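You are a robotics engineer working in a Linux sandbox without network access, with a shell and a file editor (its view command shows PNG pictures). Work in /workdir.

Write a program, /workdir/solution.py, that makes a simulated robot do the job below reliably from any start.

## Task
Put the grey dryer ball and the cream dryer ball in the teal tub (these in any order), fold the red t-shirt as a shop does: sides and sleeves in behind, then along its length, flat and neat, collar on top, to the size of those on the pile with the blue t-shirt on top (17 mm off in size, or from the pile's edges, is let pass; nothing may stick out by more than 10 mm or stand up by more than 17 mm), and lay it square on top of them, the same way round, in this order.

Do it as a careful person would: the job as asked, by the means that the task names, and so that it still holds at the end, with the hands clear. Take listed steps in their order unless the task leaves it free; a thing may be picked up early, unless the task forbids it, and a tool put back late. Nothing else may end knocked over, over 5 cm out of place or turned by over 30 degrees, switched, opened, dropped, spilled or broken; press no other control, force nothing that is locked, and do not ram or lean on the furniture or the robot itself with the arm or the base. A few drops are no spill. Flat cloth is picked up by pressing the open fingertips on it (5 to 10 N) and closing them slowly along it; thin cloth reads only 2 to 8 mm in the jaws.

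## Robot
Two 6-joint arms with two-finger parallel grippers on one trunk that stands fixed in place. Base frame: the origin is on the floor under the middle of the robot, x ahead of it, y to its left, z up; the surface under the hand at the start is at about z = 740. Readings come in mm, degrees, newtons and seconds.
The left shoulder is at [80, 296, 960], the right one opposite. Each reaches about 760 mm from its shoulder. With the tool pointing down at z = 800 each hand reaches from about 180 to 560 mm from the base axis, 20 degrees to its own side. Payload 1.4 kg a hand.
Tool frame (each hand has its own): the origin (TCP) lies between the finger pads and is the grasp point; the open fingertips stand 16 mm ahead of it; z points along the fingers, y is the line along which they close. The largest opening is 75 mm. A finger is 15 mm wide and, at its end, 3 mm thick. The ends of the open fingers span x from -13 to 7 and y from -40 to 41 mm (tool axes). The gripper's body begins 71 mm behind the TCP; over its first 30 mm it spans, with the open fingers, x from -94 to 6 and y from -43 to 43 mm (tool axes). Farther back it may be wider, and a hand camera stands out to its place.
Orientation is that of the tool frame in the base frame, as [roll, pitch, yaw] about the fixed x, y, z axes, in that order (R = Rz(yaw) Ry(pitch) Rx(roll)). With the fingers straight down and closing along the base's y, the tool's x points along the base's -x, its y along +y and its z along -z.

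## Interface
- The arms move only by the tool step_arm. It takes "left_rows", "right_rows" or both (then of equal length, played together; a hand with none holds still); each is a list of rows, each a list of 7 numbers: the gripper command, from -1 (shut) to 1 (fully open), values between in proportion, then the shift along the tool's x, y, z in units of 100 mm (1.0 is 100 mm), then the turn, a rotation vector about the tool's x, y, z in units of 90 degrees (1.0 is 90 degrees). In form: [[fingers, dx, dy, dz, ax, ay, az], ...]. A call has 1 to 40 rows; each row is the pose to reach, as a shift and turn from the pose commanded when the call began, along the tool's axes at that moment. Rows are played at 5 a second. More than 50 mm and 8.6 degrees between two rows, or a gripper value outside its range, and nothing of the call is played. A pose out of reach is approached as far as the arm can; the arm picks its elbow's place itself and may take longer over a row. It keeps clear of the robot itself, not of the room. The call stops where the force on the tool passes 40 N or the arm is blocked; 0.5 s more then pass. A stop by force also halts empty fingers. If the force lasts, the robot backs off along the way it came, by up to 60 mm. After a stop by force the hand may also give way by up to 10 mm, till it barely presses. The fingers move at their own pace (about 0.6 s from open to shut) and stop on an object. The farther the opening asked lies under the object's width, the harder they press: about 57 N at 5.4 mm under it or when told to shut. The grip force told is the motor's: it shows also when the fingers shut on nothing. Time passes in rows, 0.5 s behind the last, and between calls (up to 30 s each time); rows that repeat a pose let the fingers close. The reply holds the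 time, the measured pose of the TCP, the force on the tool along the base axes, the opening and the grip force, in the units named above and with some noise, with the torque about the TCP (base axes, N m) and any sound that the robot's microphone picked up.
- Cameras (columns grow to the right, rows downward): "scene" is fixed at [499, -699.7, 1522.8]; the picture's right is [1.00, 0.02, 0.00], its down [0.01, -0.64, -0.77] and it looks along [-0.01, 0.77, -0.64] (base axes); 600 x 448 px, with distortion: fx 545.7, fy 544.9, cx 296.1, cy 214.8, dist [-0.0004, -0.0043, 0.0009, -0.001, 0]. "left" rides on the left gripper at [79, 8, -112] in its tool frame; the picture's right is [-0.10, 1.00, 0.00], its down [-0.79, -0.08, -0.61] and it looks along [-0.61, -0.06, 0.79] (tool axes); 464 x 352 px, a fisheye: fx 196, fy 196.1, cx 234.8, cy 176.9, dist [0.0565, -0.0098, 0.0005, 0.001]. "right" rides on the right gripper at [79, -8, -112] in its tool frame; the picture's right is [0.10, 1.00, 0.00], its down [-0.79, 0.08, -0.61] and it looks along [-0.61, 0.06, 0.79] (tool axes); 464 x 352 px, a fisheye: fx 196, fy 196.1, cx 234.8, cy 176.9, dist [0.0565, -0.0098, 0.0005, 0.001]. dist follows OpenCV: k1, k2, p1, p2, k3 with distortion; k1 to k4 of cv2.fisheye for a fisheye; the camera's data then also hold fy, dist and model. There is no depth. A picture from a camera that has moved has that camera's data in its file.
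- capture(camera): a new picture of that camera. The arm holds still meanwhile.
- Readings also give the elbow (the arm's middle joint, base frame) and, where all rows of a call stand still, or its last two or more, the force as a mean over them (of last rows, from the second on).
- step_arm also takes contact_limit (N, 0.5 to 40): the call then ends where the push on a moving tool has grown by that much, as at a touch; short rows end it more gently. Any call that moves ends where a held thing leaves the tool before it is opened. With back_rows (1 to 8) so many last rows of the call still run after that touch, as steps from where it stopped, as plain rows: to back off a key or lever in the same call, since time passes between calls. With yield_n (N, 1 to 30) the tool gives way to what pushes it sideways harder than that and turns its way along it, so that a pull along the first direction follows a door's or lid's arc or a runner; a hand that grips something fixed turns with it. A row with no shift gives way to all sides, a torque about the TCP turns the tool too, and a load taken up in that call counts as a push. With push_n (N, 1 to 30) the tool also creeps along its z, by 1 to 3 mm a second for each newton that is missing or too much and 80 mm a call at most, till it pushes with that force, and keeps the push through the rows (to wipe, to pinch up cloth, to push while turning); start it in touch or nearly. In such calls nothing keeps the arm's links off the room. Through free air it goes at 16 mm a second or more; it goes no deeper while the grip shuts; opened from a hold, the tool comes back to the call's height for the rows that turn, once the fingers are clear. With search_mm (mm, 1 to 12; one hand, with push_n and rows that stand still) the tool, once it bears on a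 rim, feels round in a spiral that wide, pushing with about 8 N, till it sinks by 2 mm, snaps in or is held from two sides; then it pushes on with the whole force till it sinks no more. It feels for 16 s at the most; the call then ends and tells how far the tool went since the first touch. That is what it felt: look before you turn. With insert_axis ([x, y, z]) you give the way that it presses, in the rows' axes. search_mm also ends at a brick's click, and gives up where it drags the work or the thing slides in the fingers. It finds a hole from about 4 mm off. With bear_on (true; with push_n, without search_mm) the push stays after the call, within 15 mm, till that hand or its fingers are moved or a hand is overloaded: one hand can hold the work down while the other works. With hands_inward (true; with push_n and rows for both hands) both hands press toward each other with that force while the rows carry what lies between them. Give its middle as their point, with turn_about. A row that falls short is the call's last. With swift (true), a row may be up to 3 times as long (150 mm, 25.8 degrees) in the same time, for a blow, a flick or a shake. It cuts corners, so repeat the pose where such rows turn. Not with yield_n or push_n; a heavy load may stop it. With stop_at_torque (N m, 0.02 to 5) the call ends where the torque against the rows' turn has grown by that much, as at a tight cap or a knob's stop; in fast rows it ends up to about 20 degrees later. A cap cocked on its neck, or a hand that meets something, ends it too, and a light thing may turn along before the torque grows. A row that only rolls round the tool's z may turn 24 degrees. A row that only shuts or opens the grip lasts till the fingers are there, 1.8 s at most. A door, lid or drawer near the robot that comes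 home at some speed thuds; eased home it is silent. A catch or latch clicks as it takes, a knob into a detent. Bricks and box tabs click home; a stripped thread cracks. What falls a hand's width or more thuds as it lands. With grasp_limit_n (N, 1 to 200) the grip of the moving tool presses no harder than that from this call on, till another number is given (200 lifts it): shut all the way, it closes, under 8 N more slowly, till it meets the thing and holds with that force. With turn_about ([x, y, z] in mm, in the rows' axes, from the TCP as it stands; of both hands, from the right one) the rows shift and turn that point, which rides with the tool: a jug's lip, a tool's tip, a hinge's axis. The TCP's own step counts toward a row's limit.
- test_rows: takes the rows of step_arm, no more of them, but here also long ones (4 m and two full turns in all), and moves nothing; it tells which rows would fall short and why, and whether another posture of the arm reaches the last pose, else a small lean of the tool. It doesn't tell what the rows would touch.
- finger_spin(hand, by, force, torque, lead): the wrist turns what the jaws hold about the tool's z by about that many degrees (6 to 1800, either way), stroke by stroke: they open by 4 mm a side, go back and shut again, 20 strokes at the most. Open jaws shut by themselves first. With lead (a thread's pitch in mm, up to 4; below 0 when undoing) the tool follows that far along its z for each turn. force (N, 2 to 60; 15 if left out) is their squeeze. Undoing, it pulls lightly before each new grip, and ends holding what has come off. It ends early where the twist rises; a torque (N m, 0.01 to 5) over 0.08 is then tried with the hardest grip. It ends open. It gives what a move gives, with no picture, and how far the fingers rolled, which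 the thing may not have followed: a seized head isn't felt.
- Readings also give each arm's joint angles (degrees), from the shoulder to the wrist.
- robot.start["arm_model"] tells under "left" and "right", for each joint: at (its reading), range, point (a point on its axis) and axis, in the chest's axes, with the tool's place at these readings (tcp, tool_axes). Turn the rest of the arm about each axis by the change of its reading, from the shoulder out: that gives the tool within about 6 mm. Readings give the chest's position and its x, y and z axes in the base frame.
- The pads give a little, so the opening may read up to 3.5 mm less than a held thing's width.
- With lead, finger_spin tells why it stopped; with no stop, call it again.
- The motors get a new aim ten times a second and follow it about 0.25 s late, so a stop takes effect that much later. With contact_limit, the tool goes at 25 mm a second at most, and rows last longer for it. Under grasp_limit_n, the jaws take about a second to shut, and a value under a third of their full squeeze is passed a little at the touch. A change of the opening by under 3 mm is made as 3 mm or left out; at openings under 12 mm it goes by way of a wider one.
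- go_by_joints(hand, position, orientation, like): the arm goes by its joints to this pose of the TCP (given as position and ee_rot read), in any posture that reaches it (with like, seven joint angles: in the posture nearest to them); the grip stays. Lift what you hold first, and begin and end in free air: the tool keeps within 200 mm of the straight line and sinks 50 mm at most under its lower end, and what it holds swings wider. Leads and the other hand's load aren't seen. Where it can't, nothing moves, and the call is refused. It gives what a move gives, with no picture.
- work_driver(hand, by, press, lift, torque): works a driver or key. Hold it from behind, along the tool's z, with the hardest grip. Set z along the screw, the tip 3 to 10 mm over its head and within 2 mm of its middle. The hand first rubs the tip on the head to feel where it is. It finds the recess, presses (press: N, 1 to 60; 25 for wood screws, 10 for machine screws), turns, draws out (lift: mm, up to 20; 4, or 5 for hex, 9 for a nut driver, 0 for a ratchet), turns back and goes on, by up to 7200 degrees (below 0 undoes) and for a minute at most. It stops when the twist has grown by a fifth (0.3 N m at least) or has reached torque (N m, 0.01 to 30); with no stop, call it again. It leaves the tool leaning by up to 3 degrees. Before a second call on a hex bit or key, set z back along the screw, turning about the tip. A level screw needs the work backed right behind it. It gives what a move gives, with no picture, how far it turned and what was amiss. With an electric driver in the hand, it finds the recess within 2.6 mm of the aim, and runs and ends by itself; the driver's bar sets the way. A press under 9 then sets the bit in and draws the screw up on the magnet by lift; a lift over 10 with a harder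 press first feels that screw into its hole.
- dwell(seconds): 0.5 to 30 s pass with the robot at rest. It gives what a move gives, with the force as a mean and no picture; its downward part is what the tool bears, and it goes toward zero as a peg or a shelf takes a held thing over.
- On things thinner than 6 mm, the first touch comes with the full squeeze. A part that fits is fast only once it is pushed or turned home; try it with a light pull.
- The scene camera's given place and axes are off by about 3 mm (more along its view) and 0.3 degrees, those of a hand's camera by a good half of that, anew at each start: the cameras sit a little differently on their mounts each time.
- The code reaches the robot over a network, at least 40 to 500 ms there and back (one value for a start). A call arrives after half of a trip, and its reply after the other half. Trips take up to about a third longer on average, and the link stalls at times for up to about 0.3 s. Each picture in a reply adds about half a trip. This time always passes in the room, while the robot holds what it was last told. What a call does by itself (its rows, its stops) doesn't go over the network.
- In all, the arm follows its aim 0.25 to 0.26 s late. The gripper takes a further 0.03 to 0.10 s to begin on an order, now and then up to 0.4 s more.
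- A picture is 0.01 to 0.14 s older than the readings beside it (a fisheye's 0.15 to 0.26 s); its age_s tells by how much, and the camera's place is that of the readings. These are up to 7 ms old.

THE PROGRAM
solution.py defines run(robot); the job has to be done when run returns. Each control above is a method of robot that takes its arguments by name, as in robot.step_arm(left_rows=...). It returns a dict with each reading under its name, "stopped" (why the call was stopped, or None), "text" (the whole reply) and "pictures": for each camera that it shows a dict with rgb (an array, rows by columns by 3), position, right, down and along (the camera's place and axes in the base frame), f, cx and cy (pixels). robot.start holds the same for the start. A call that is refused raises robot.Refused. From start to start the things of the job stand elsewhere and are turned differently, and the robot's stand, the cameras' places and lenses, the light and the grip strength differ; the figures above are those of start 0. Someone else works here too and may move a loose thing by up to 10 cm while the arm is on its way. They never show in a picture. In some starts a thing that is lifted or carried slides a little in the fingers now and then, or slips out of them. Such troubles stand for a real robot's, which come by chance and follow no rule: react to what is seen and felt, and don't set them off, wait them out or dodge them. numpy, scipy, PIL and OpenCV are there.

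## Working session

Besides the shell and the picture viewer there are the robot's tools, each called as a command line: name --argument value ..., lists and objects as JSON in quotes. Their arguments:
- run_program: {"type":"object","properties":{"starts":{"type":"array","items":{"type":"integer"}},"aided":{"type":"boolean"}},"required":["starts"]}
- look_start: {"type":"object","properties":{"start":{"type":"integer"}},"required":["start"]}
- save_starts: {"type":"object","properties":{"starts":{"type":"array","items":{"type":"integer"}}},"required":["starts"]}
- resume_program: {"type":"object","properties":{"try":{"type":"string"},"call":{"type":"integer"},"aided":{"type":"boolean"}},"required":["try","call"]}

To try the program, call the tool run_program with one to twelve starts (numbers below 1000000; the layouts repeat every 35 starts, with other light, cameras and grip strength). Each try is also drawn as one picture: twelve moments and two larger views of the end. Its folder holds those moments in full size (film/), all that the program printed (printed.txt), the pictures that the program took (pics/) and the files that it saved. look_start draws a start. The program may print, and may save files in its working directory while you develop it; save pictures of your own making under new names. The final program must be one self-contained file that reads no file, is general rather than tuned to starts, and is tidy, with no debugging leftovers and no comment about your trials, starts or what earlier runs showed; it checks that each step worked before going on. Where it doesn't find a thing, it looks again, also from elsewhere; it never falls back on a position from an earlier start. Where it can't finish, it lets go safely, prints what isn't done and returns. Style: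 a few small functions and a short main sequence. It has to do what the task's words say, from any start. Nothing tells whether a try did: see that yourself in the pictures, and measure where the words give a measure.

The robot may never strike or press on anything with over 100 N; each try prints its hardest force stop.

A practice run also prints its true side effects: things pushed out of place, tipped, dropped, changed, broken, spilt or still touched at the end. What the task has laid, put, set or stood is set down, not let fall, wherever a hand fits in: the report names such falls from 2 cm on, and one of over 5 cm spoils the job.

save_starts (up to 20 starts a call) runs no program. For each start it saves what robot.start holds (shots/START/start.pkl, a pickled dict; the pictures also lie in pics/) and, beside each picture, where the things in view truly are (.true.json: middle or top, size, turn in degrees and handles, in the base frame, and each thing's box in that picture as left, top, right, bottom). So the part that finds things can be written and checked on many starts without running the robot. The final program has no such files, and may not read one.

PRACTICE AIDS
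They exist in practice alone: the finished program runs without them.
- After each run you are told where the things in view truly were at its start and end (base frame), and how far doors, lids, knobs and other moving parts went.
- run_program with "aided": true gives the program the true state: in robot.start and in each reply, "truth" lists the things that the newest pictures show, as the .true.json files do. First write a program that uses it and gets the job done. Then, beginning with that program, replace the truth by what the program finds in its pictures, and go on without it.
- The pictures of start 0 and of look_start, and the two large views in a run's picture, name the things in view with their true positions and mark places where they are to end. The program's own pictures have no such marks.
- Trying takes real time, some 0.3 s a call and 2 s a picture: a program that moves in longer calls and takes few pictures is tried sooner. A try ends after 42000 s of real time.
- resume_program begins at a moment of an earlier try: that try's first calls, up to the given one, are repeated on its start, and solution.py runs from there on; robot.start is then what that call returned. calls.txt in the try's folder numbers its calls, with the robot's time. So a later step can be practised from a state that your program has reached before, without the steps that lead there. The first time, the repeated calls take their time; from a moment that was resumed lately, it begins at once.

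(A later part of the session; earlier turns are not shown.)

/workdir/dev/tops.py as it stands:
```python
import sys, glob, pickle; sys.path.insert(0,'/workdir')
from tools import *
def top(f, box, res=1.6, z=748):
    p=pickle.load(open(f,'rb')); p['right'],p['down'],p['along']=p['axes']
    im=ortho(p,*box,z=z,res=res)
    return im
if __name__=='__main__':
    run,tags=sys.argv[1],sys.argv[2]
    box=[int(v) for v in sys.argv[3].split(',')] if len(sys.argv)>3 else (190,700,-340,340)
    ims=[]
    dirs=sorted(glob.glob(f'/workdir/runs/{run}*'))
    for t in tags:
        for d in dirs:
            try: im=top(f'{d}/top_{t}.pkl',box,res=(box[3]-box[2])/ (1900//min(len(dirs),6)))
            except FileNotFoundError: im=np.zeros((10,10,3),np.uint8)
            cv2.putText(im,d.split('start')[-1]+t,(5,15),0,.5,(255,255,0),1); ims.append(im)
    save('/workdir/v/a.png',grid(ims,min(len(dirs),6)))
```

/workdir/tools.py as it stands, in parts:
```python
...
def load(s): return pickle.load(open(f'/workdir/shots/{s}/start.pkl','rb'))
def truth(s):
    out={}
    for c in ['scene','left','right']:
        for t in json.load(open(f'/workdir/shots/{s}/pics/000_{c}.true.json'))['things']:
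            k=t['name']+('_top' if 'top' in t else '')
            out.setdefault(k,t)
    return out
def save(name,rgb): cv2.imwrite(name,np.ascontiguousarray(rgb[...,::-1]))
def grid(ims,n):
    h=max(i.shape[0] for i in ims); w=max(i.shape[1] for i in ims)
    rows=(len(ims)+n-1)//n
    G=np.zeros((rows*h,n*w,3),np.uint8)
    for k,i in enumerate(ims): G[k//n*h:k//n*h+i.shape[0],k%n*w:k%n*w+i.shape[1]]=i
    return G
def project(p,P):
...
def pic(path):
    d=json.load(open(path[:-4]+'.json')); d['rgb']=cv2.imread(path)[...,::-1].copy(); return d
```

```bash
cd /workdir && ls runs/008_start7 runs/009_start7 runs/007_start7 && ls runs/008_start7/film runs/008_start7/pics | head -80 && cat runs/008_start7/log.txt | tail -40 && cat runs/009_start7/log.txt | tail -40
```

```text
runs/007_start7:
calls.pkl
calls.txt
film
film.png
log.txt
pics
printed.txt
solution.py
top_a.pkl
top_b.pkl
top_c.pkl

runs/008_start7:
calls.txt
film
film.png
log.txt
pics
printed.txt
probe.pkl
solution.py
top_a.pkl

runs/009_start7:
calls.txt
film
film.png
log.txt
pics
printed.txt
solution.py
top_a.pkl
top_b.pkl
runs/008_start7/film:
00_0s.png
01_13s.png
02_30s.png
03_42s.png
04_58s.png
05_75s.png
06_96s.png
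07_108s.png
08_127s.png
09_136s.png
10_141s.png
11_154s.png

runs/008_start7/pics:
243_scene.json
243_scene.png
247_left.json
247_left.png
248_right.json
248_right.png
251_scene.json
251_scene.png
253_scene.json
253_scene.png
255_scene.json
255_scene.png
257_scene.json
257_scene.png
260_scene.json
260_scene.png
262_right.json
262_right.png
  TEXT hover ['left hand out of reach, approached as far as the arm can: row 12 (row 12: the arm would meet the other arm; short by 33.0 mm and 5.0 degrees)']
  TEXT slide ['left hand out of reach, approached as far as the arm can: row 1 (row 1: the arm would meet the other arm; short by 27.0 mm and 0.0 degrees)']
TRUTH slid {'centre': [458.0, -50.0, 747.0], 'top_z': 766.0, 'own_corners': [[231.0, -83.0, 756.0], [237.0, -38.0, 754.0], [568.0, -112.0, 766.0], [564.0, 29.0, 752.0]], 'lies_open': 0.49, 'neck': [659.0, -41.0, 742.0]}
  OUT OF RANGE right [ 645.5 -128.5  831. ] [ 13.   70.9  28.5  52.   16.6 -23.9]
  OUT OF RANGE right [ 645.5 -128.5  808.5] [ 13.   70.6  34.1  46.6  16.6 -23.9]
[129.9|128] hover l at [647.7  40.1 785.2] err [ 2.2 -0.4 -0.8] rot [ 0.6 -0.2 -0.3] F [-9.   2.5  1.3] w 35.2
[129.9|128] hover r at [ 651.5 -127.5  786.9] err [6.  1.  0.9] rot [-0.6 -1.2 -0.1] F [3.6 1.5 1.5] w 34.2
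[130.7|136] down l at [646.9  40.3 755.4] err [ 1.3 -0.2  2.4] rot [ 0.5 -0.4 -0.3] F [-8.6  2.6  2.5] w 35.2
[130.7|136] down r at [ 648.1 -129.   746.2] err [ 2.6 -0.5 -6.8] rot [-0.6 -0.6 -0.1] F [-2.8 -1.2  2.3] w 34.2
[133.0|203] close l at [637.4  26.5 746.4] err [ 3.9 -2.   5.4] rot [-0.4 -0.5 -0.3] F [5.9 0.4 5.2] w 2.6
[133.0|203] close r at [ 638.2 -114.3  743.9] err [4.8 2.2 2.9] rot [ 0.8 -0.7  0.1] F [ 4.6 -0.4  5.8] w 1.9
[135.6|272] arc l at [522.   25.7 848.9] err [-0.8 -0.8 -4.3] rot [ 0.2  0.2 -0.7] F [ 8.3 -4.7 -0.2] w 2.2
[135.6|272] arc r at [ 524.7 -112.5  847. ] err [ 1.1  1.7 -6.2] rot [0.  0.1 0.6] F [ 8.2  2.1 -0.7] w 1.6
[137.0|305] arc l at [466.7  26.8 901.4] err [ 1.2  0.3 -4.9] rot [ 0.1  0.2 -0.8] F [-1.6  1.9 -2.4] w 2.2
[137.0|305] arc r at [ 463. -114.  899.] err [-3.3  0.2 -7.4] rot [-0.3  0.4  0.2] F [-1.9 -1.8 -1.5] w 1.6
[138.8|344] arc l at [372.8  25.9 848.7] err [ 2.4 -0.6 -2. ] rot [ 0.  -0.2 -0.7] F [ 6.3 -4.1  0.6] w 2.2
[138.8|344] arc r at [ 371.8 -115.8  844.4] err [ 0.6 -1.5 -6.2] rot [0.1 0.1 0.3] F [ 4.5  1.7 -0.6] w 1.6
[140.9|394] arc l at [271.9  23.7 762.4] err [ 6.5 -2.8 -0.6] rot [-0.6 -1.4 -0.4] F [ 1.2 -0.3  2.9] w 2.2
[140.9|394] arc r at [ 271.2 -111.4  760. ] err [ 5.   2.9 -3. ] rot [ 0.2 -1.1 -0. ] F [ 0.9 -0.5  2. ] w 1.6
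[142.9|443] release l at [242.   27.8 817.2] err [ 1.6  1.3 -5.8] rot [0.6 0.2 0. ] F [-1.1  1.2 -2.9] w 22.4
[142.9|443] release r at [ 242.9 -116.1  815.8] err [ 1.7 -1.8 -7.2] rot [-0.7  0.3  0.1] F [-0.1 -1.1 -2.1] w 21.8
[145.9|462] park l at [271.2 448.9 959.6] err [ 1.2 -1.1 -0.4] rot [ 0.3  0.5 -0.4] F [-4.9 -3.9 -3.1] w 74.9
[145.9|462] park r at [ 272.  -448.2  952.7] err [ 2.   1.8 -7.3] rot [-0.5  0.2 -0.1] F [-2.7  1.5 -0.6] w 74.9
TRUTH a {'centre': [337.0, -47.0, 753.0], 'top_z': 791.0, 'own_corners': [[223.0, -91.0, 756.0], [223.0, -40.0, 754.0], [348.0, -21.0, 749.0], [315.0, 17.0, 758.0]], 'lies_open': 0.26, 'neck': [247.0, -42.0, 752.0]}
[149.7|472] go r at [280.8 -37.3 920.9] err [ 0.8 -3.3 -9.1] rot [-0.8  0.1 -0.2] F [-3.9 -3.2 -0.8] w 74.9
[153.6|481] go r at [ 272.1 -444.9  954.8] err [ 2.1  5.1 -5.2] rot [0.2 0.2 0. ] F [-4.   3.3 -2.1] w 74.9
[155.9|10] go l at [377.7 170.9 828.3] err [-2.3  0.9 -1.7] rot [0.  0.1 0.3] F [-3.   1.8  1.8] w 74.9
[160.1|28] hover r at [440.7 -45.  790.6] err [ 2.7 -3.   0.6] rot [-0.  -0.1 -0.4] F [0.7 1.1 1.3] w 46.1
[160.8|59] down r at [439.2 -46.2 753.9] err [ 1.2 -4.2 -3.1] rot [-0.2  0.2 -0.5] F [-1.8 -1.4  1.5] w 46.1
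[163.2|269] close r at [423.8 -44.5 746.1] err [ 8.8 -2.5  1.1] rot [ 0.6 -0.8 -0.4] F [5.3 1.4 6. ] w 4.5
[164.5|383] go r at [414.3 -61.5 791.9] err [-0.7 -7.5 -8.1] rot [-0.9  0.8 -0.1] F [-3.4 -1.7 -2. ] w 4.5
[166.0|535] go r at [416.  -75.8 870.1] err [ 1.  -5.8 -9.9] rot [-0.3  0.6 -0.3] F [ 5.2  5.2 -0.7] w 4.2
[167.7|702] go r at [414.1 -95.  979.4] err [-0.9 -4.  -5.6] rot [-0.   0.9 -0. ] F [3.9 2.4 0.8] w 4.2
[173.2|1052] swing r at [ 488.8 -286.2  979.3] err [-1.2 -6.2 -5.7] rot [-0.8  0.9  0. ] F [6.5 0.6 1.2] w 2.6
[174.7|1156] go r at [ 439.6 -284.6  918.2] err [-0.4 -4.6 -1.8] rot [-0.2  0.2 -0.1] F [-0.5 -0.2  1.3] w 2.6
[176.6|1307] go r at [ 354.1 -286.1  848.1] err [ 4.1 -6.1 -1.9] rot [ 0.3 -0.7 -0.1] F [ 4.3 -0.1  0. ] w 2.2
[178.5|1477] go r at [ 265.4 -286.3  803.9] err [15.4 -6.3  3.9] rot [-0.2 -3.1 -0.4] F [3.2 1.7 1.3] w 2.6
[180.8|1639] release r at [ 249.2 -283.7  858.9] err [-0.8 -3.7 -1.1] rot [ 0.3  0.2 -0.3] F [-0.5  0.3 -2.5] w 50.6
[184.2|1656] go r at [ 355.1 -285.3  956.1] err [ 1.1 -5.3 -3.9] rot [-0.6  0.3 -0.4] F [ 0.   0.2 -1.9] w 50.6
TRUTH a {'centre': [373.0, -276.0, 798.0], 'top_z': 827.0, 'own_corners': [[485.0, -210.0, 766.0], [496.0, -311.0, 742.0], [383.0, -290.0, 791.0], [403.0, -329.0, 799.0]], 'lies_open': 0.23, 'neck': [454.0, -304.0, 804.0]}
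[186.3|1667] hover r at [ 334.3 -285.3  849.9] err [ 0.3 -5.3 -0.1] rot [-0.6  0.2 -0.3] F [0.2 0.2 2.7] w 74.9
[188.6|1802] push r at [ 342.2 -271.3  793.6] err [-16.8 -11.3   3.6] rot [-0.9  3.8  0.3] F [-7.3 -3.8  7.7] w 74.9
[189.7|1850] go r at [ 360.2 -267.9  849. ] err [ 1.2 -7.9 -1. ] rot [-0.7  0.1 -0.1] F [-0.8 -0.8 -0.9] w 74.9
[191.0|1866] go r at [ 356.9 -284.8  959.4] err [ 2.9 -4.8 -0.6] rot [-0.1 -0.3 -0.2] F [2.1 1.2 0.9] w 74.9
TRUTH b {'centre': [375.0, -272.0, 797.0], 'top_z': 830.0, 'own_corners': [[483.0, -211.0, 762.0], [496.0, -311.0, 742.0], [384.0, -289.0, 792.0], [406.0, -326.0, 796.0]], 'lies_open': 0.23, 'neck': [456.0, -297.0, 814.0]}
```

View /workdir/start0/pics/000_scene.png

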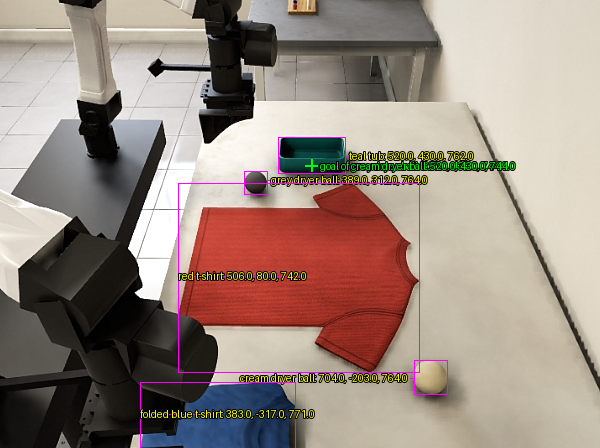

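```bash
cd /workdir && python dev/tops.py 007 c 180,720,-250,250 && cp v/a.png v/c.png && python - <<'E'
import sys; sys.path.insert(0,'/workdir'); sys.path.insert(0,'/workdir/dev')
from tools import *
from tops import top
a=top('runs/008_start7/top_a.pkl',(170,520,-220,130),0.7,z=756)
b=top('runs/009_start7/top_a.pkl',(170,560,-450,-100),0.7,z=790)
p=load(0)
save('v/a.png',grid([a,b],2))
E
```

```text
(no output)
```

View /workdir/v/c.png

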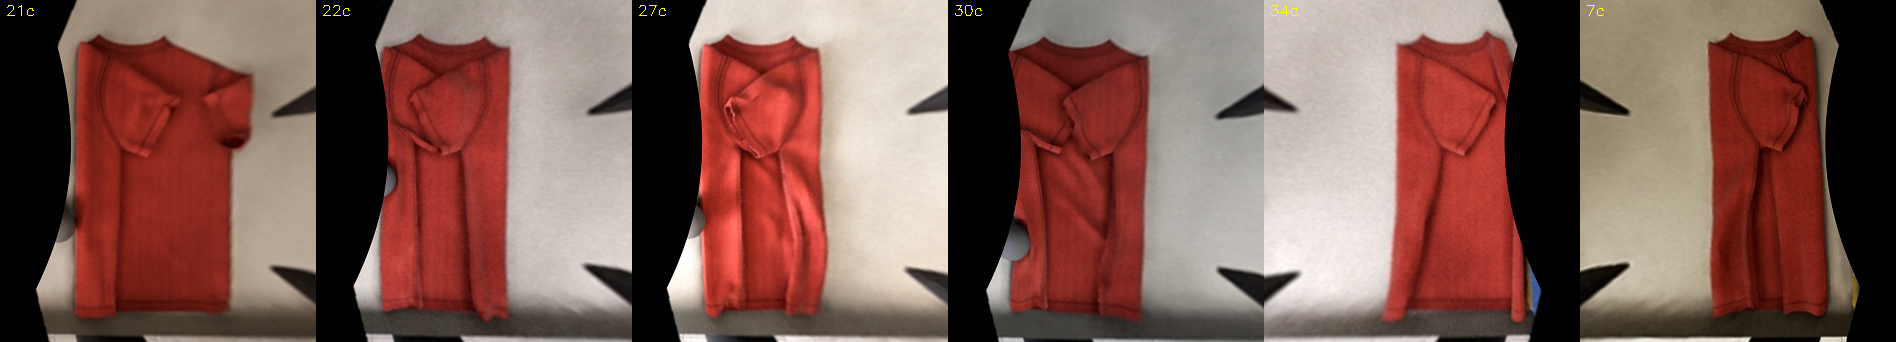

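View /workdir/v/a.png

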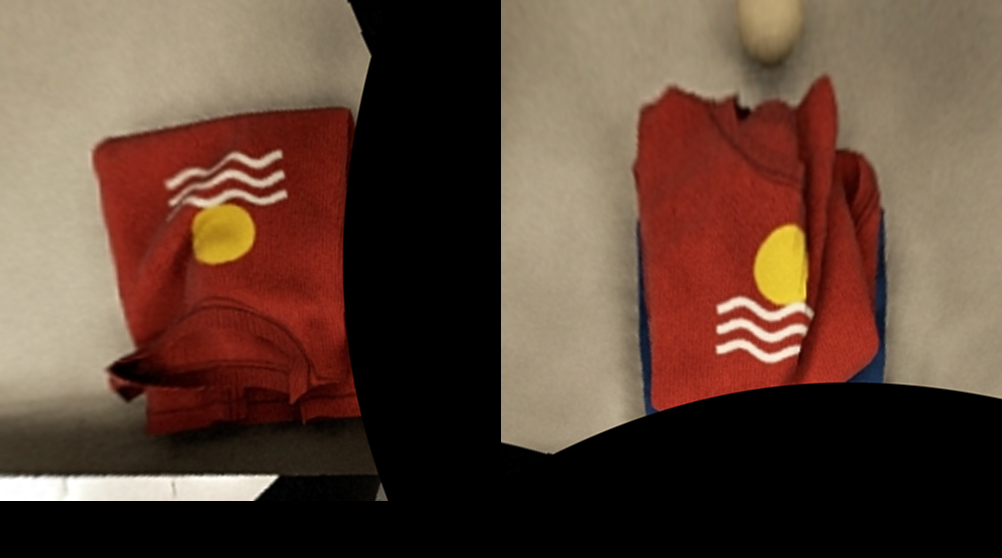

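```bash
cd /workdir && python - <<'E'
import sys; sys.path.insert(0,'/workdir')
from tools import *
d='runs/008_start7/pics/'
ims=[]
for n in ('247_left','248_right'):
    p=pic(d+n+'.png'); ims.append(cv2.resize(p['rgb'][110:330,120:350],None,fx=2.6,fy=2.6,interpolation=cv2.INTER_CUBIC))
for n in ('251','253','255','257','260'):
    p=pic(d+n+'_scene.png'); c=project(p,[380,-40,790]).astype(int)
    ims.append(cv2.resize(p['rgb'][max(0,c[1]-100):c[1]+90,max(0,c[0]-100):c[0]+100],None,fx=3,fy=3,interpolation=cv2.INTER_CUBIC))
p=pic(d+'262_right.png'); ims.append(cv2.resize(p['rgb'][130:352,120:350],None,fx=2.6,fy=2.6,interpolation=cv2.INTER_CUBIC))
save('v/a.png',grid(ims,4))
E
head -c 1500 shots/0/pics/000_scene.true.json
```

```text
{"time_s": 0.0, "things": [{"name": "grey dryer ball", "centre": [389.0, 312.0, 764.0], "size": [52.0, 52.0, 49.0], "yaw": -107.0, "tilt": 0, "foot_top_z": [740.0, 789.0], "box": [244, 171, 267, 194]}, {"name": "teal tub", "top": [520.0, 430.0, 744.0], "size": [92.0, 152.0], "yaw": -90.0}, {"name": "cream dryer ball", "centre": [704.0, -203.0, 764.0], "size": [52.0, 52.0, 49.0], "yaw": -145.0, "tilt": 0, "foot_top_z": [740.0, 789.0], "box": [414, 360, 447, 394]}, {"name": "red t-shirt", "centre": [506.0, 80.0, 742.0], "corners": [[274.0, -87.0, 742.0], [621.0, -173.0, 743.0], [621.0, 332.0, 743.0], [275.0, 246.0, 742.0]], "top_z": 748.0, "own_corners": [[274.0, -87.0, 742.0], [275.0, 246.0, 742.0], [621.0, 332.0, 743.0], [621.0, -173.0, 743.0]], "lies_open": 1.0, "neck": [709.0, 80.0, 742.0], "box": [178, 183, 419, 372]}, {"name": "folded blue t-shirt", "centre": [383.0, -317.0, 771.0], "size": [189.0, 229.0, 21.0], "yaw": -87.0, "tilt": 0, "foot_top_z": [761.0, 782.0], "box": [140, 382, 295, 450]}, {"name": "folded yellow t-shirt", "centre":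 [383.0, -313.0, 750.0], "size": [189.0, 229.0, 21.0], "yaw": -89.0, "tilt": 0, "foot_top_z": [738.0, 762.0]}, {"name": "teal tub", "centre": [520.0, 430.0, 762.0], "size": [100.0, 160.0, 45.0], "yaw": -90.0, "tilt": 0, "foot_top_z": [740.0, 785.0], "box": [278, 137, 345, 173]}]}
```

View /workdir/v/a.png

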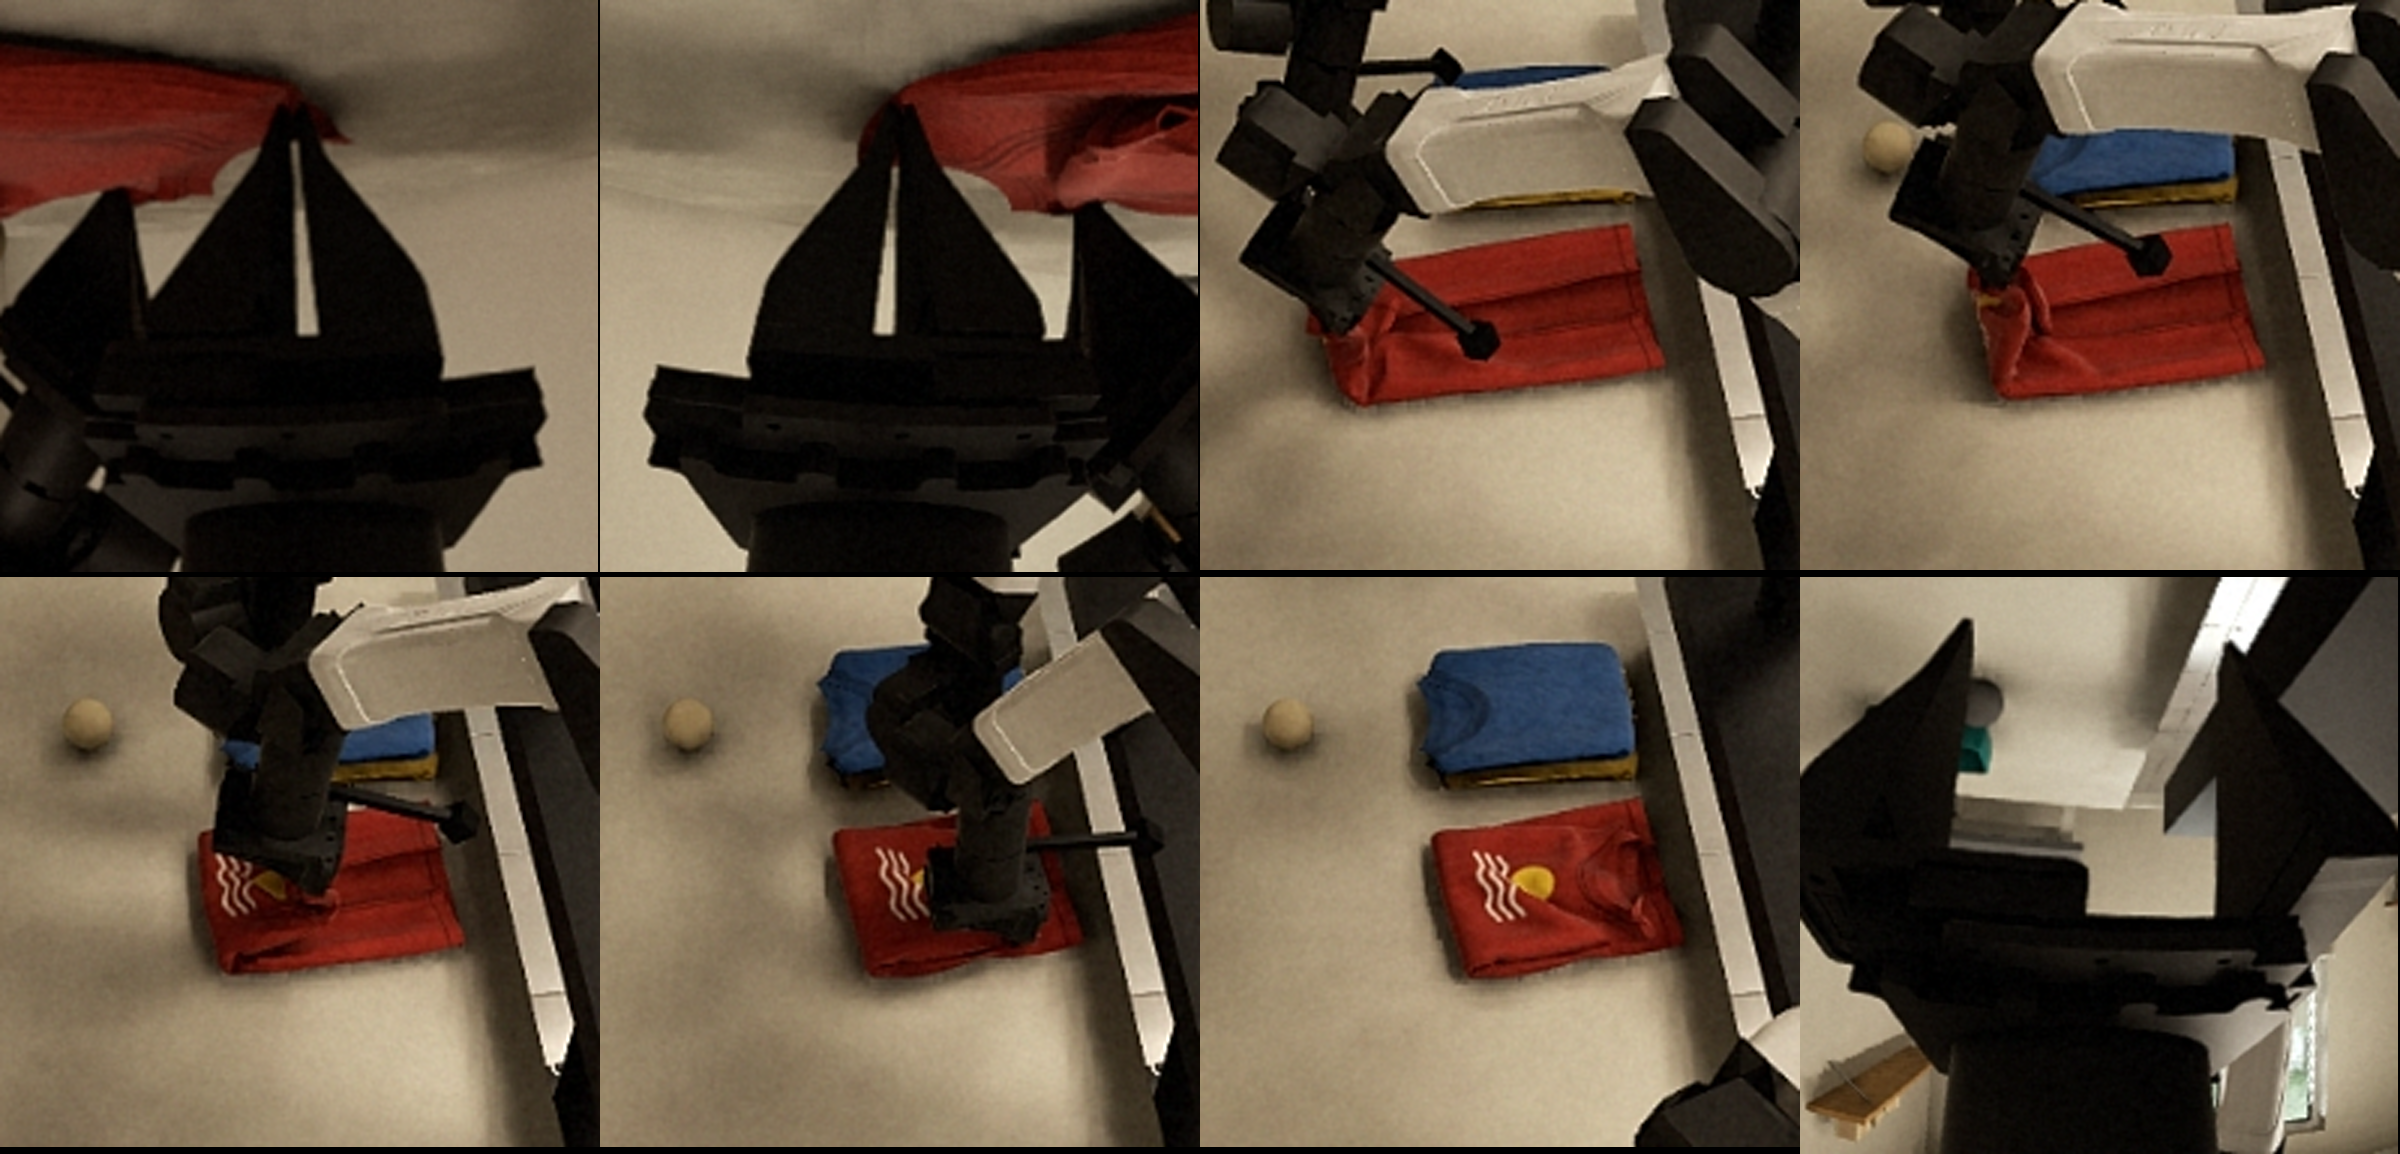

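```bash
cd /workdir && python - <<'E'
import sys; sys.path.insert(0,'/workdir')
from tools import *
names=set()
for k in range(35):
    t=truth(k); names|=set(t)
    g=np.array(t['grey dryer ball']['centre'][:2]); c=np.array(t['cream dryer ball']['centre'][:2]) if 'cream dryer ball' in t else np.array([0,0])
    tub=np.array(t['teal tub']['centre'][:2]); 
    pl=t.get('folded blue t-shirt'); p=np.array(pl['centre'][:2]) if pl else np.zeros(2)
    oc=np.array(t['red t-shirt']['own_corners']); f=oc[:2,:2].mean(0)
    d=lambda a,b,h: np.round(np.linalg.norm(np.maximum(np.abs(a-b)-h,0)))
    print(k,f,'grey',g,'-tub',d(g,tub,[80,50]),'cream',c,'-pile',d(c,p,[115,95]),'reach',round(np.hypot(c[0]-60,c[1]+300)),'pile',p,p-f,pl and pl['yaw'],'cam',np.round(load(k)['pictures']['scene']['position']))
print(names)
E
cat tmp/clear.py tmp/plate.py; sed -n 1,12p runs/007_start7/log.txt; grep -h "^cal\|FIX" runs/007*/log.txt
```

```text
0 [274.5  79.5] grey [389. 312.] -tub 85.0 cream [ 704. -203.] -pile 207.0 reach 651 pile [ 383. -317.] [ 108.5 -396.5] -87.0 cam [ 499. -700. 1523.]
1 [175.   29.5] grey [312. 242.] -tub 92.0 cream [ 564. -354.] -pile 161.0 reach 507 pile [ 288. -333.] [ 113.  -362.5] -89.0 cam [ 431.  628. 1607.]
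2 [174.5 -20.5] grey [357. 220.] -tub 60.0 cream [ 499. -374.] -pile 98.0 reach 445 pile [ 286. -370.] [ 111.5 -349.5] -90.0 cam [ 504. -974. 1772.]
3 [274.5  29.5] grey [413. 252.] -tub 83.0 cream [ 617. -267.] -pile 117.0 reach 558 pile [ 385. -367.] [ 110.5 -396.5] -87.0 cam [ 608. -790. 1398.]
4 [175.   29.5] grey [224. 248.] -tub 142.0 cream [ 461. -359.] -pile 67.0 reach 405 pile [ 279. -367.] [ 104.  -396.5] -88.0 cam [ 604. -577. 1673.]
5 [174.5  79.5] grey [385. 298.] -tub 82.0 cream [ 494. -268.] -pile 92.0 reach 435 pile [ 287. -266.] [ 112.5 -345.5] -87.0 cam [ 564. 1156. 1536.]
6 [224.5  29.5] grey [321. 271.] -tub 91.0 cream [ 573. -299.] -pile 122.0 reach 513 pile [ 336. -343.] [ 111.5 -372.5] -86.0 cam [ 638.  550. 1636.]
7 [224.5  79.5] grey [384. 302.] -tub 78.0 cream [ 579. -287.] -pile 130.0 reach 519 pile [ 334. -280.] [ 109.5 -359.5] -91.0 cam [ 399.  650. 1645.]
8 [174.5  29.5] grey [370. 246.] -tub 84.0 cream [ 502. -294.] -pile 108.0 reach 442 pile [ 279. -341.] [ 104.5 -370.5] -89.0 cam [ 591. -736. 1940.]
9 [224.5  29.5] grey [416. 258.] -tub 72.0 cream [ 620. -266.] -pile 167.0 reach 561 pile [ 338. -333.] [ 113.5 -362.5] -89.0 cam [ 383. -766. 1944.]
10 [224.5 -20.5] grey [291. 190.] -tub 134.0 cream [ 651. -343.] -pile 201.0 reach 593 pile [ 335. -366.] [ 110.5 -345.5] -86.0 cam [ 785.  550. 1518.]
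11 [174.5 -70.5] grey [289. 163.] -tub 84.0 cream [ 520. -376.] -pile 125.0 reach 466 pile [ 280. -444.] [ 105.5 -373.5] -88.0 cam [ -78.  941. 1602.]
12 [274.5  29.5] grey [476. 268.] -tub 62.0 cream [ 676. -262.] -pile 180.0 reach 617 pile [ 381. -299.] [ 106.5 -328.5] -88.0 cam [ 844.  737. 1524.]
13 [174.5 -70.5] grey [286. 153.] -tub 94.0 cream [ 613. -303.] -pile 211.0 reach 553 pile [ 293. -447.] [ 118.5 -376.5] -85.0 cam [ 740. -821. 1847.]
14 [ 274.5 -120.5] grey [385. 136.] -tub 70.0 cream [ 658. -459.] -pile 152.0 reach 619 pile [ 391. -489.] [ 116.5 -368.5] -83.0 cam [ 509.  672. 1373.]
15 [274.5 -70.5] grey [343. 161.] -tub 119.0 cream [ 685. -429.] -pile 180.0 reach 638 pile [ 390. -438.] [ 115.5 -367.5] -85.0 cam [ 279. -600. 1678.]
16 [174.5 -20.5] grey [307. 191.] -tub 95.0 cream [ 479. -375.] -pile 75.0 reach 426 pile [ 289. -389.] [ 114.5 -368.5] -88.0 cam [ 642. -972. 1742.]
17 [224.5 -70.5] grey [296. 147.] -tub 125.0 cream [ 619. -357.] -pile 168.0 reach 562 pile [ 336. -433.] [ 111.5 -362.5] -87.0 cam [ 618.  555. 1678.]
18 [274.5  29.5] grey [443. 239.] -tub 91.0 cream [ 611. -406.] -pile 100.0 reach 561 pile [ 396. -331.] [ 121.5 -360.5] -89.0 cam [ 753.  855. 1860.]
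19 [174.5  79.5] grey [341. 332.] -tub 48.0 cream [ 581. -208.] -pile 178.0 reach 529 pile [ 288. -283.] [ 113.5 -362.5] -89.0 cam [ 648.  814. 1361.]
20 [174.5 -20.5] grey [279. 193.] -tub 106.0 cream [ 476. -408.] -pile 77.0 reach 430 pile [ 284. -393.] [ 109.5 -372.5] -90.0 cam [ 726.  821. 1783.]
21 [224.5 -70.5] grey [367. 169.] -tub 65.0 cream [ 394. -300.] -pile 346.0 reach 334 pile [0. 0.] [-224.5   70.5] None cam [ 778.  862. 1668.]
22 [224.5 -70.5] grey [432. 159.] -tub 71.0 cream [ 599. -388.] -pile 156.0 reach 546 pile [ 328. -426.] [ 103.5 -355.5] -89.0 cam [ 738.  652. 1353.]
23 [174.5 -20.5] grey [311. 214.] -tub 72.0 cream [ 502. -330.] -pile 104.0 reach 443 pile [ 283. -366.] [ 108.5 -345.5] -89.0 cam [ 773.  618. 1383.]
24 [174.5 -20.5] grey [341. 223.] -tub 57.0 cream [ 491. -365.] -pile 79.0 reach 436 pile [ 297. -371.] [ 122.5 -350.5] -91.0 cam [ 336. -696. 1575.]
25 [224.5  29.5] grey [349. 272.] -tub 71.0 cream [ 537. -288.] -pile 84.0 reach 477 pile [ 338. -333.] [ 113.5 -362.5] -89.0 cam [ 772.  838. 1818.]
26 [225.  -20.5] grey [372. 187.] -tub 95.0 cream [ 404. -240.] -pile 89.0 reach 349 pile [ 336. -424.] [ 111.  -403.5] -90.0 cam [ 623.  562. 1567.]
27 [224.5 -70.5] grey [372. 171.] -tub 62.0 cream [ 623. -522.] -pile 176.0 reach 605 pile [ 333. -407.] [ 108.5 -336.5] -90.0 cam [ 510. -688. 1665.]
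28 [224.5 -20.5] grey [293. 182.] -tub 138.0 cream [ 580. -367.] -pile 127.0 reach 524 pile [ 338. -383.] [ 113.5 -362.5] -89.0 cam [ 718. -545. 1667.]
29 [ 174.5 -120.5] grey [380. 117.] -tub 63.0 cream [ 545. -423.] -pile 144.0 reach 500 pile [ 287. -531.] [ 112.5 -410.5] -90.0 cam [ 762.  495. 1589.]
30 [224.5 -70.5] grey [345. 143.] -tub 98.0 cream [ 627. -351.] -pile 178.0 reach 569 pile [ 335. -468.] [ 110.5 -397.5] -88.0 cam [ 625. 1029. 1523.]
31 [274.5 -70.5] grey [426. 162.] -tub 69.0 cream [ 616. -376.] -pile 113.0 reach 561 pile [ 388. -433.] [ 113.5 -362.5] -89.0 cam [ 682.  588. 1651.]
32 [274.5  29.5] grey [438. 266.] -tub 64.0 cream [ 585. -289.] -pile 82.0 reach 525 pile [ 388. -341.] [ 113.5 -370.5] -90.0 cam [ 819.  620. 1504.]
33 [274.5 -20.5] grey [452. 217.] -tub 63.0 cream [ 576. -381.] -pile 77.0 reach 522 pile [ 384. -412.] [ 109.5 -391.5] -92.0 cam [ 814.  773. 1386.]
34 [224.5  79.5] grey [381. 307.] -tub 74.0 cream [ 596. -221.] -pile 141.0 reach 542 pile [ 340. -261.] [ 115.5 -340.5] -90.0 cam [ 641.  823. 1382.]
{'cream dryer ball', 'red t-shirt', 'teal tub_top', 'folded blue t-shirt', 'grey dryer ball', 'teal tub', 'folded yellow t-shirt'}
import os; os.chdir('/workdir/tmp')
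exec(open('../dev/lib.py').read())
def pts(h,tip,R):
    q=solve(h,tip,R); t,R,P,A=chain(h,q)
    cam=t-R@TIP+R@[79,0,-112]
    body=t-R@TIP+R@[-44,0,-90]
    segs={'upper':(P[1],P[2]),'fore':(P[2],P[3]),'wrist':(P[3],P[4]),'hand':(P[4],body),'fing':(body,t),'cam':(body,cam)}
    return q,{k:np.linspace(a,b,30) for k,(a,b) in segs.items()}
def clear(l,r):
    ql,a=pts('left',*l); qr,b=pts('right',*r)
    d=sorted((round(np.linalg.norm(a[i][:,None]-b[j][None],axis=2).min()),i,j) for i in a for j in b)
    return d[:3]
if __name__=='__main__':
    RF=attitude(0,10,0)
    print('6 hover',clear((np.array([233.4,-112.8,837.7]),attitude(-47,0)),(np.array([567,-228.9,837.2]),RF)))
    print('6 hover aim',clear((np.array([231,-131,831]),attitude(-50,0)),(np.array([567,-228.9,837.2]),RF)))
    print('6 grip',clear((np.array([231,-131,741]),attitude(-50,0)),(np.array([567,-228.9,741]),RF)))
    print('25 hover',clear((np.array([240,-122,834]),attitude(0,-12)),(np.array([562,-219,837.2]),RF)))
    print('25 grip',clear((np.array([240,-122,741]),attitude(0,-12)),(np.array([562,-219,741]),RF)))
    print('9 hover',clear((np.array([235,-122,834]),attitude(-90,10)),(np.array([562,-219,827.2]),RF)))
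    print('9 grip',clear((np.array([235,-122,741]),attitude(-90,10)),(np.array([562,-219,741]),RF)))
    for y in (-90,-60,-30,0,30,60):
        print(y,'mid',clear((np.array([240,-64,800]),attitude(0,-12)),(np.array([562,y,850]),attitude(0,30,20))))
import os; os.chdir('/workdir/tmp')
exec(open('../dev/lib.py').read())
from scipy.optimize import minimize
D=pickle.load(open('probe.pkl','rb'))
def dist(P,X=160,Z0=800,Z1=850):
    dx=P[...,0]-X; dz=np.maximum(P[...,2]-Z1,Z0-P[...,2])
    return np.hypot(np.maximum(dx,0),np.maximum(dz,0))+np.minimum(np.maximum(dx,dz),0)
B=[];OK=[];BAD=[]
for R,pts,row,t in D:
    pts=np.array(pts)
    if row is None: OK+=[(R,p) for p in pts[::6]]
    elif row>2: B.append((R,(pts[row-2]+pts[row-3])/2))
    else: BAD.append((R,pts[0]))
print(len(B),len(OK),len(BAD))
def gap(v,L):
    R=np.array([l[0] for l in L]); p=np.array([l[1] for l in L])-R@TIP
    X,Z0,Z1=v[:3]
    cam=np.array([v[3],-v[4],v[5]])
    g1=dist(p+R@cam,X,Z0,Z1)-v[6]
    body=np.array([[x,y,z] for x in (v[7],v[8]) for y in (-v[9],v[9]) for z in np.linspace(v[10],v[11],5)])
    g2=dist(p[:,None]+np.einsum('nij,kj->nki',R,body),X,Z0,Z1).min(1)
    return g1,g2
v0=np.array([160,800,850,85,8,-120,25,-50,15,50,-71,-101.])
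for it in range(1):
    f=least_squares(lambda v:np.r_[np.minimum(*gap(v,B)),np.minimum(0,np.minimum(*gap(v,OK))),np.maximum(0,np.minimum(*gap(v,BAD))),(v-v0)/15],v0,loss='soft_l1',f_scale=2)
    print(f.x,f.cost); g1,g2=gap(f.x,B); print(np.sort(np.minimum(g1,g2)).round(0),(g1<g2).sum())
def gap(v,L):
    R=np.array([l[0] for l in L]); p=np.array([l[1] for l in L])-R@TIP
    X,Z0,Z1=v[:3]
    S=v[3:].reshape(-1,4)
    return np.array([np.minimum(dist(p+R@s[:3],X,Z0,Z1),dist(p+R@(s[:3]*[1,-1,1]),X,Z0,Z1) if i else 99)-s[3] for i,s in enumerate(S)])
best=None
rng=np.random.default_rng(0)
for it in range(25):
    v0=np.array([160,810,850, 79,-8,-112,25, -5,30,-80,20, -80,30,-85,20, 20,0,-140,20, -44,0,-150,35,0,15,-30,15.])
    w=np.r_[1,.05,1,np.ones(24)*.03]
    f=least_squares(lambda v:np.r_[gap(v,B).min(0),np.minimum(0,gap(v,OK).min(0)),np.maximum(0,gap(v,BAD).min(0)),(v-v0)*w],v0+rng.normal(0,8,27),loss='soft_l1',f_scale=2,max_nfev=60)
    if best is None or f.cost<best.cost: best=f
f=best; print(f.x[:3],f.x[3:].reshape(-1,4),f.cost); g=gap(f.x,B); print(np.percentile(g.min(0),[0,5,25,50,75,95,100]),np.bincount(g.argmin(0)))
[1.6|3]  l at [266.4 449.7 957.9] err [-3.6 -0.3 -2.1] rot [-0.   0.5 -0.1] F [-2.2 -1.8 -1.5] w 74.9
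[1.6|3]  r at [ 268.7 -450.5  959.2] err [-1.3 -0.5 -0.8] rot [-0.4  0.2  0. ] F [-0.6 -0.5 -1.4] w 74.9
[3.5|8] go l at [298.1 199.9 929.7] err [-1.9 -0.1 -0.3] rot [-0.4  0.2  0.2] F [-2.6  2.7 -2.1] w 74.9
[6.0|14] go l at [449.  189.1 831.4] err [-1.  -0.9  1.4] rot [-0.1 -0.  -0.1] F [ 0.5 -1.   0.4] w 74.9
[8.5|21] go l at [539.3 120.  832.7] err [-0.7  0.   2.7] rot [-0.4 -0.3  0.1] F [1.1 0.2 1.6] w 74.9
[10.0|25] go l at [537.8 -20.1 829.9] err [-2.2 -0.1 -0.1] rot [-0.1 -0.   0. ] F [-6.7  5.3 -0.5] w 74.9
[12.7|31] go l at [399.1  19.9 830.1] err [-0.9 -0.1  0.1] rot [ 0.2 -0.3  0.2] F [ 5.6 -5.  -1.4] w 74.9
[14.4|36] go l at [ 269.6 -119.9  831.6] err [-0.4  0.1  1.6] rot [-0.1 -0.  -0.1] F [-5.9  8.4 -0.4] w 74.9
[16.5|40] go l at [320.5  39.2 829.8] err [ 0.5 -0.8 -0.2] rot [ 0.5 -0.4  0.2] F [ 4.7 -4.6 -0.9] w 74.9
[18.8|46] go l at [329.7 329.1 876.7] err [-0.3 -0.9 -3.3] rot [-0.3  0.1 -0.3] F [-0.7 -0.9 -1.2] w 74.9
[21.9|52] go l at [270.  449.5 957.1] err [-0.  -0.5 -2.9] rot [ 0.   0.2 -0.2] F [-3.8 -3.7 -3.1] w 74.9
[23.9|56] go r at [ 299.3 -202.2  928. ] err [-0.7 -2.2 -2. ] rot [0.2 0.2 0.4] F [-0.8 -1.4 -1.1] w 74.9
cal left [220, 123, 176, 148, 183, 195, 235, 51] [ 0.9  0.3  1.   0.4 -2.2  3.   8.2 -1.9  6.   3.1  0.6 -0.2 -0.2 -0.5 -0. ] home [ 1.6 -3.1  1.8] cost 31.4
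cal right [201, 200, 148, 119, 145, 199, 168, 106] [-0.5  0.5  1.  -1.   1.2  4.4  3.2 -4.4  7.4  1.1  0.6 -0.3  0.1 -0.3 -0. ] home [2.8 0.8 1.3] cost 25.7
FIX {'left': [0.925, 0.281, 0.986, 0.373, -2.25, 3.023, 8.197, -1.852, 6.017, 3.147, 0.562, -0.208, -0.213, -0.477, -0.016], 'right': [-0.452, 0.468, 1.011, -1.048, 1.226, 4.411, 3.169, -4.385, 7.435, 1.124, 0.646, -0.348, 0.111, -0.32, -0.019]}
cal left [204, 93, 179, 145, 190, 144, 198, 49] [ 0.6  0.3  0.9  0.3 -1.5  0.1  8.2  1.   3.3  0.7  0.2  0.8 -0.4 -0.6 -0. ] home [ 2.2 -1.4 -0.8] cost 48.1
cal right [78, 169, 155, 122, 144, 173, 148, 95] [-0.6  0.6  0.1  6.7  1.7 -0.5 29.4 -2.4 -1.6  1.  -0.8 -0.3  0.4 -0.5  0. ] home [-0.5  0.5  2.8] cost 23.7
FIX {'left': [0.582, 0.291, 0.91, 0.331, -1.508, 0.059, 8.244, 1.009, 3.301, 0.721, 0.212, 0.817, -0.421, -0.633, -0.009], 'right': [-0.609, 0.589, 0.074, 6.656, 1.712, -0.506, 29.378, -2.39, -1.581, 0.988, -0.793, -0.323, 0.374, -0.521, 0.037]}
cal left [246, 143, 173, 146, 197, 167, 216, 63] [ 1.1  0.2 -0.1  1.5 -0.9 -3.5  7.5 -2.9 -2.3  1.4  1.  -1.2 -0.1 -0.6 -0.1] home [ 1.5 -3.7 -1.6] cost 32.6
cal right [208, 213, 142, 118, 143, 193, 153, 110] [-0.6  0.5  0.4  0.8  0.2  0.3  8.1  3.6  1.5 -0.9 -1.  -0.7  0.1 -0.5  0.1] home [ 2.4  1.9 -1. ] cost 52.6
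FIX {'left': [1.123, 0.249, -0.12, 1.483, -0.883, -3.525, 7.502, -2.922, -2.308, 1.38, 0.972, -1.186, -0.111, -0.572, -0.059], 'right': [-0.596, 0.498, 0.362, 0.824, 0.158, 0.341, 8.095, 3.599, 1.532, -0.894, -0.956, -0.657, 0.136, -0.485, 0.053]}
cal left [192, 102, 172, 143, 188, 151, 220, 47] [-0.1  0.5 -0.6  3.7  0.2  1.  15.5 -1.6 -0.9  0.7 -0.6  0.7 -0.2 -0.7  0. ] home [ 1.7 -0.4  2.5] cost 75.5
cal right [156, 183, 142, 122, 146, 188, 157, 97] [-0.5  0.9  0.7  3.   0.6 -2.6 19.5  4.2  7.7  4.  -0.5 -0.8  0.2 -0.7  0. ] home [2.4 2.3 4.6] cost 31.5
FIX {'left': [-0.06, 0.47, -0.56, 3.683, 0.226, 1.032, 15.494, -1.599, -0.877, 0.66, -0.612, 0.674, -0.224, -0.74, 0.04], 'right': [-0.527, 0.86, 0.734, 2.954, 0.616, -2.583, 19.476, 4.24, 7.73, 3.967, -0.493, -0.768, 0.219, -0.693, 0.014]}
cal left [173, 161, 143, 114, 154, 143, 149, 105] [ 0.1 -0.1  0.8 -0.4  1.2  3.3  1.7 -6.6  3.6  1.3  1.1  0.3 -0.3 -0.7 -0. ] home [-0.5 -0.3  0.7] cost 31.2
cal right [198, 98, 172, 144, 205, 141, 214, 54] [-0.7  1.2 -0.   2.7  3.  -1.8 18.1 -4.9  3.2 -0.1  0.5  1.  -0.  -0.6 -0. ] home [5.6 0.6 1.2] cost 41.4
FIX {'left': [0.06, -0.063, 0.799, -0.381, 1.165, 3.254, 1.719, -6.565, 3.612, 1.311, 1.145, 0.293, -0.342, -0.654, -0.034], 'right': [-0.705, 1.231, -0.006, 2.748, 3.015, -1.755, 18.126, -4.896, 3.242, -0.143, 0.499, 0.992, -0.037, -0.586, -0.039]}
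cal left [193, 159, 144, 113, 183, 102, 153, 117] [  0.2   0.6  -0.8  -2.5   1.2   5.  -11.5  -4.9   2.8   1.7   1.2  -0.5  -0.2  -0.9  -0. ] home [3.5 3.1 1.9] cost 60.0
cal right [202, 108, 187, 147, 180, 179, 226, 53] [ -1.2   2.2  -1.5  -3.8   2.2  -4.  -17.8   4.1  13.3   2.1  -1.   -1.    0.   -0.7   0. ] home [5.8 2.6 7.6] cost 73.6
FIX {'left': [0.162, 0.586, -0.769, -2.509, 1.158, 5.043, -11.513, -4.877, 2.755, 1.68, 1.154, -0.506, -0.181, -0.879, -0.031], 'right': [-1.24, 2.235, -1.474, -3.765, 2.21, -3.984, -17.75, 4.122, 13.33, 2.096, -1.023, -1.03, 0.037, -0.672, 0.033]}
```

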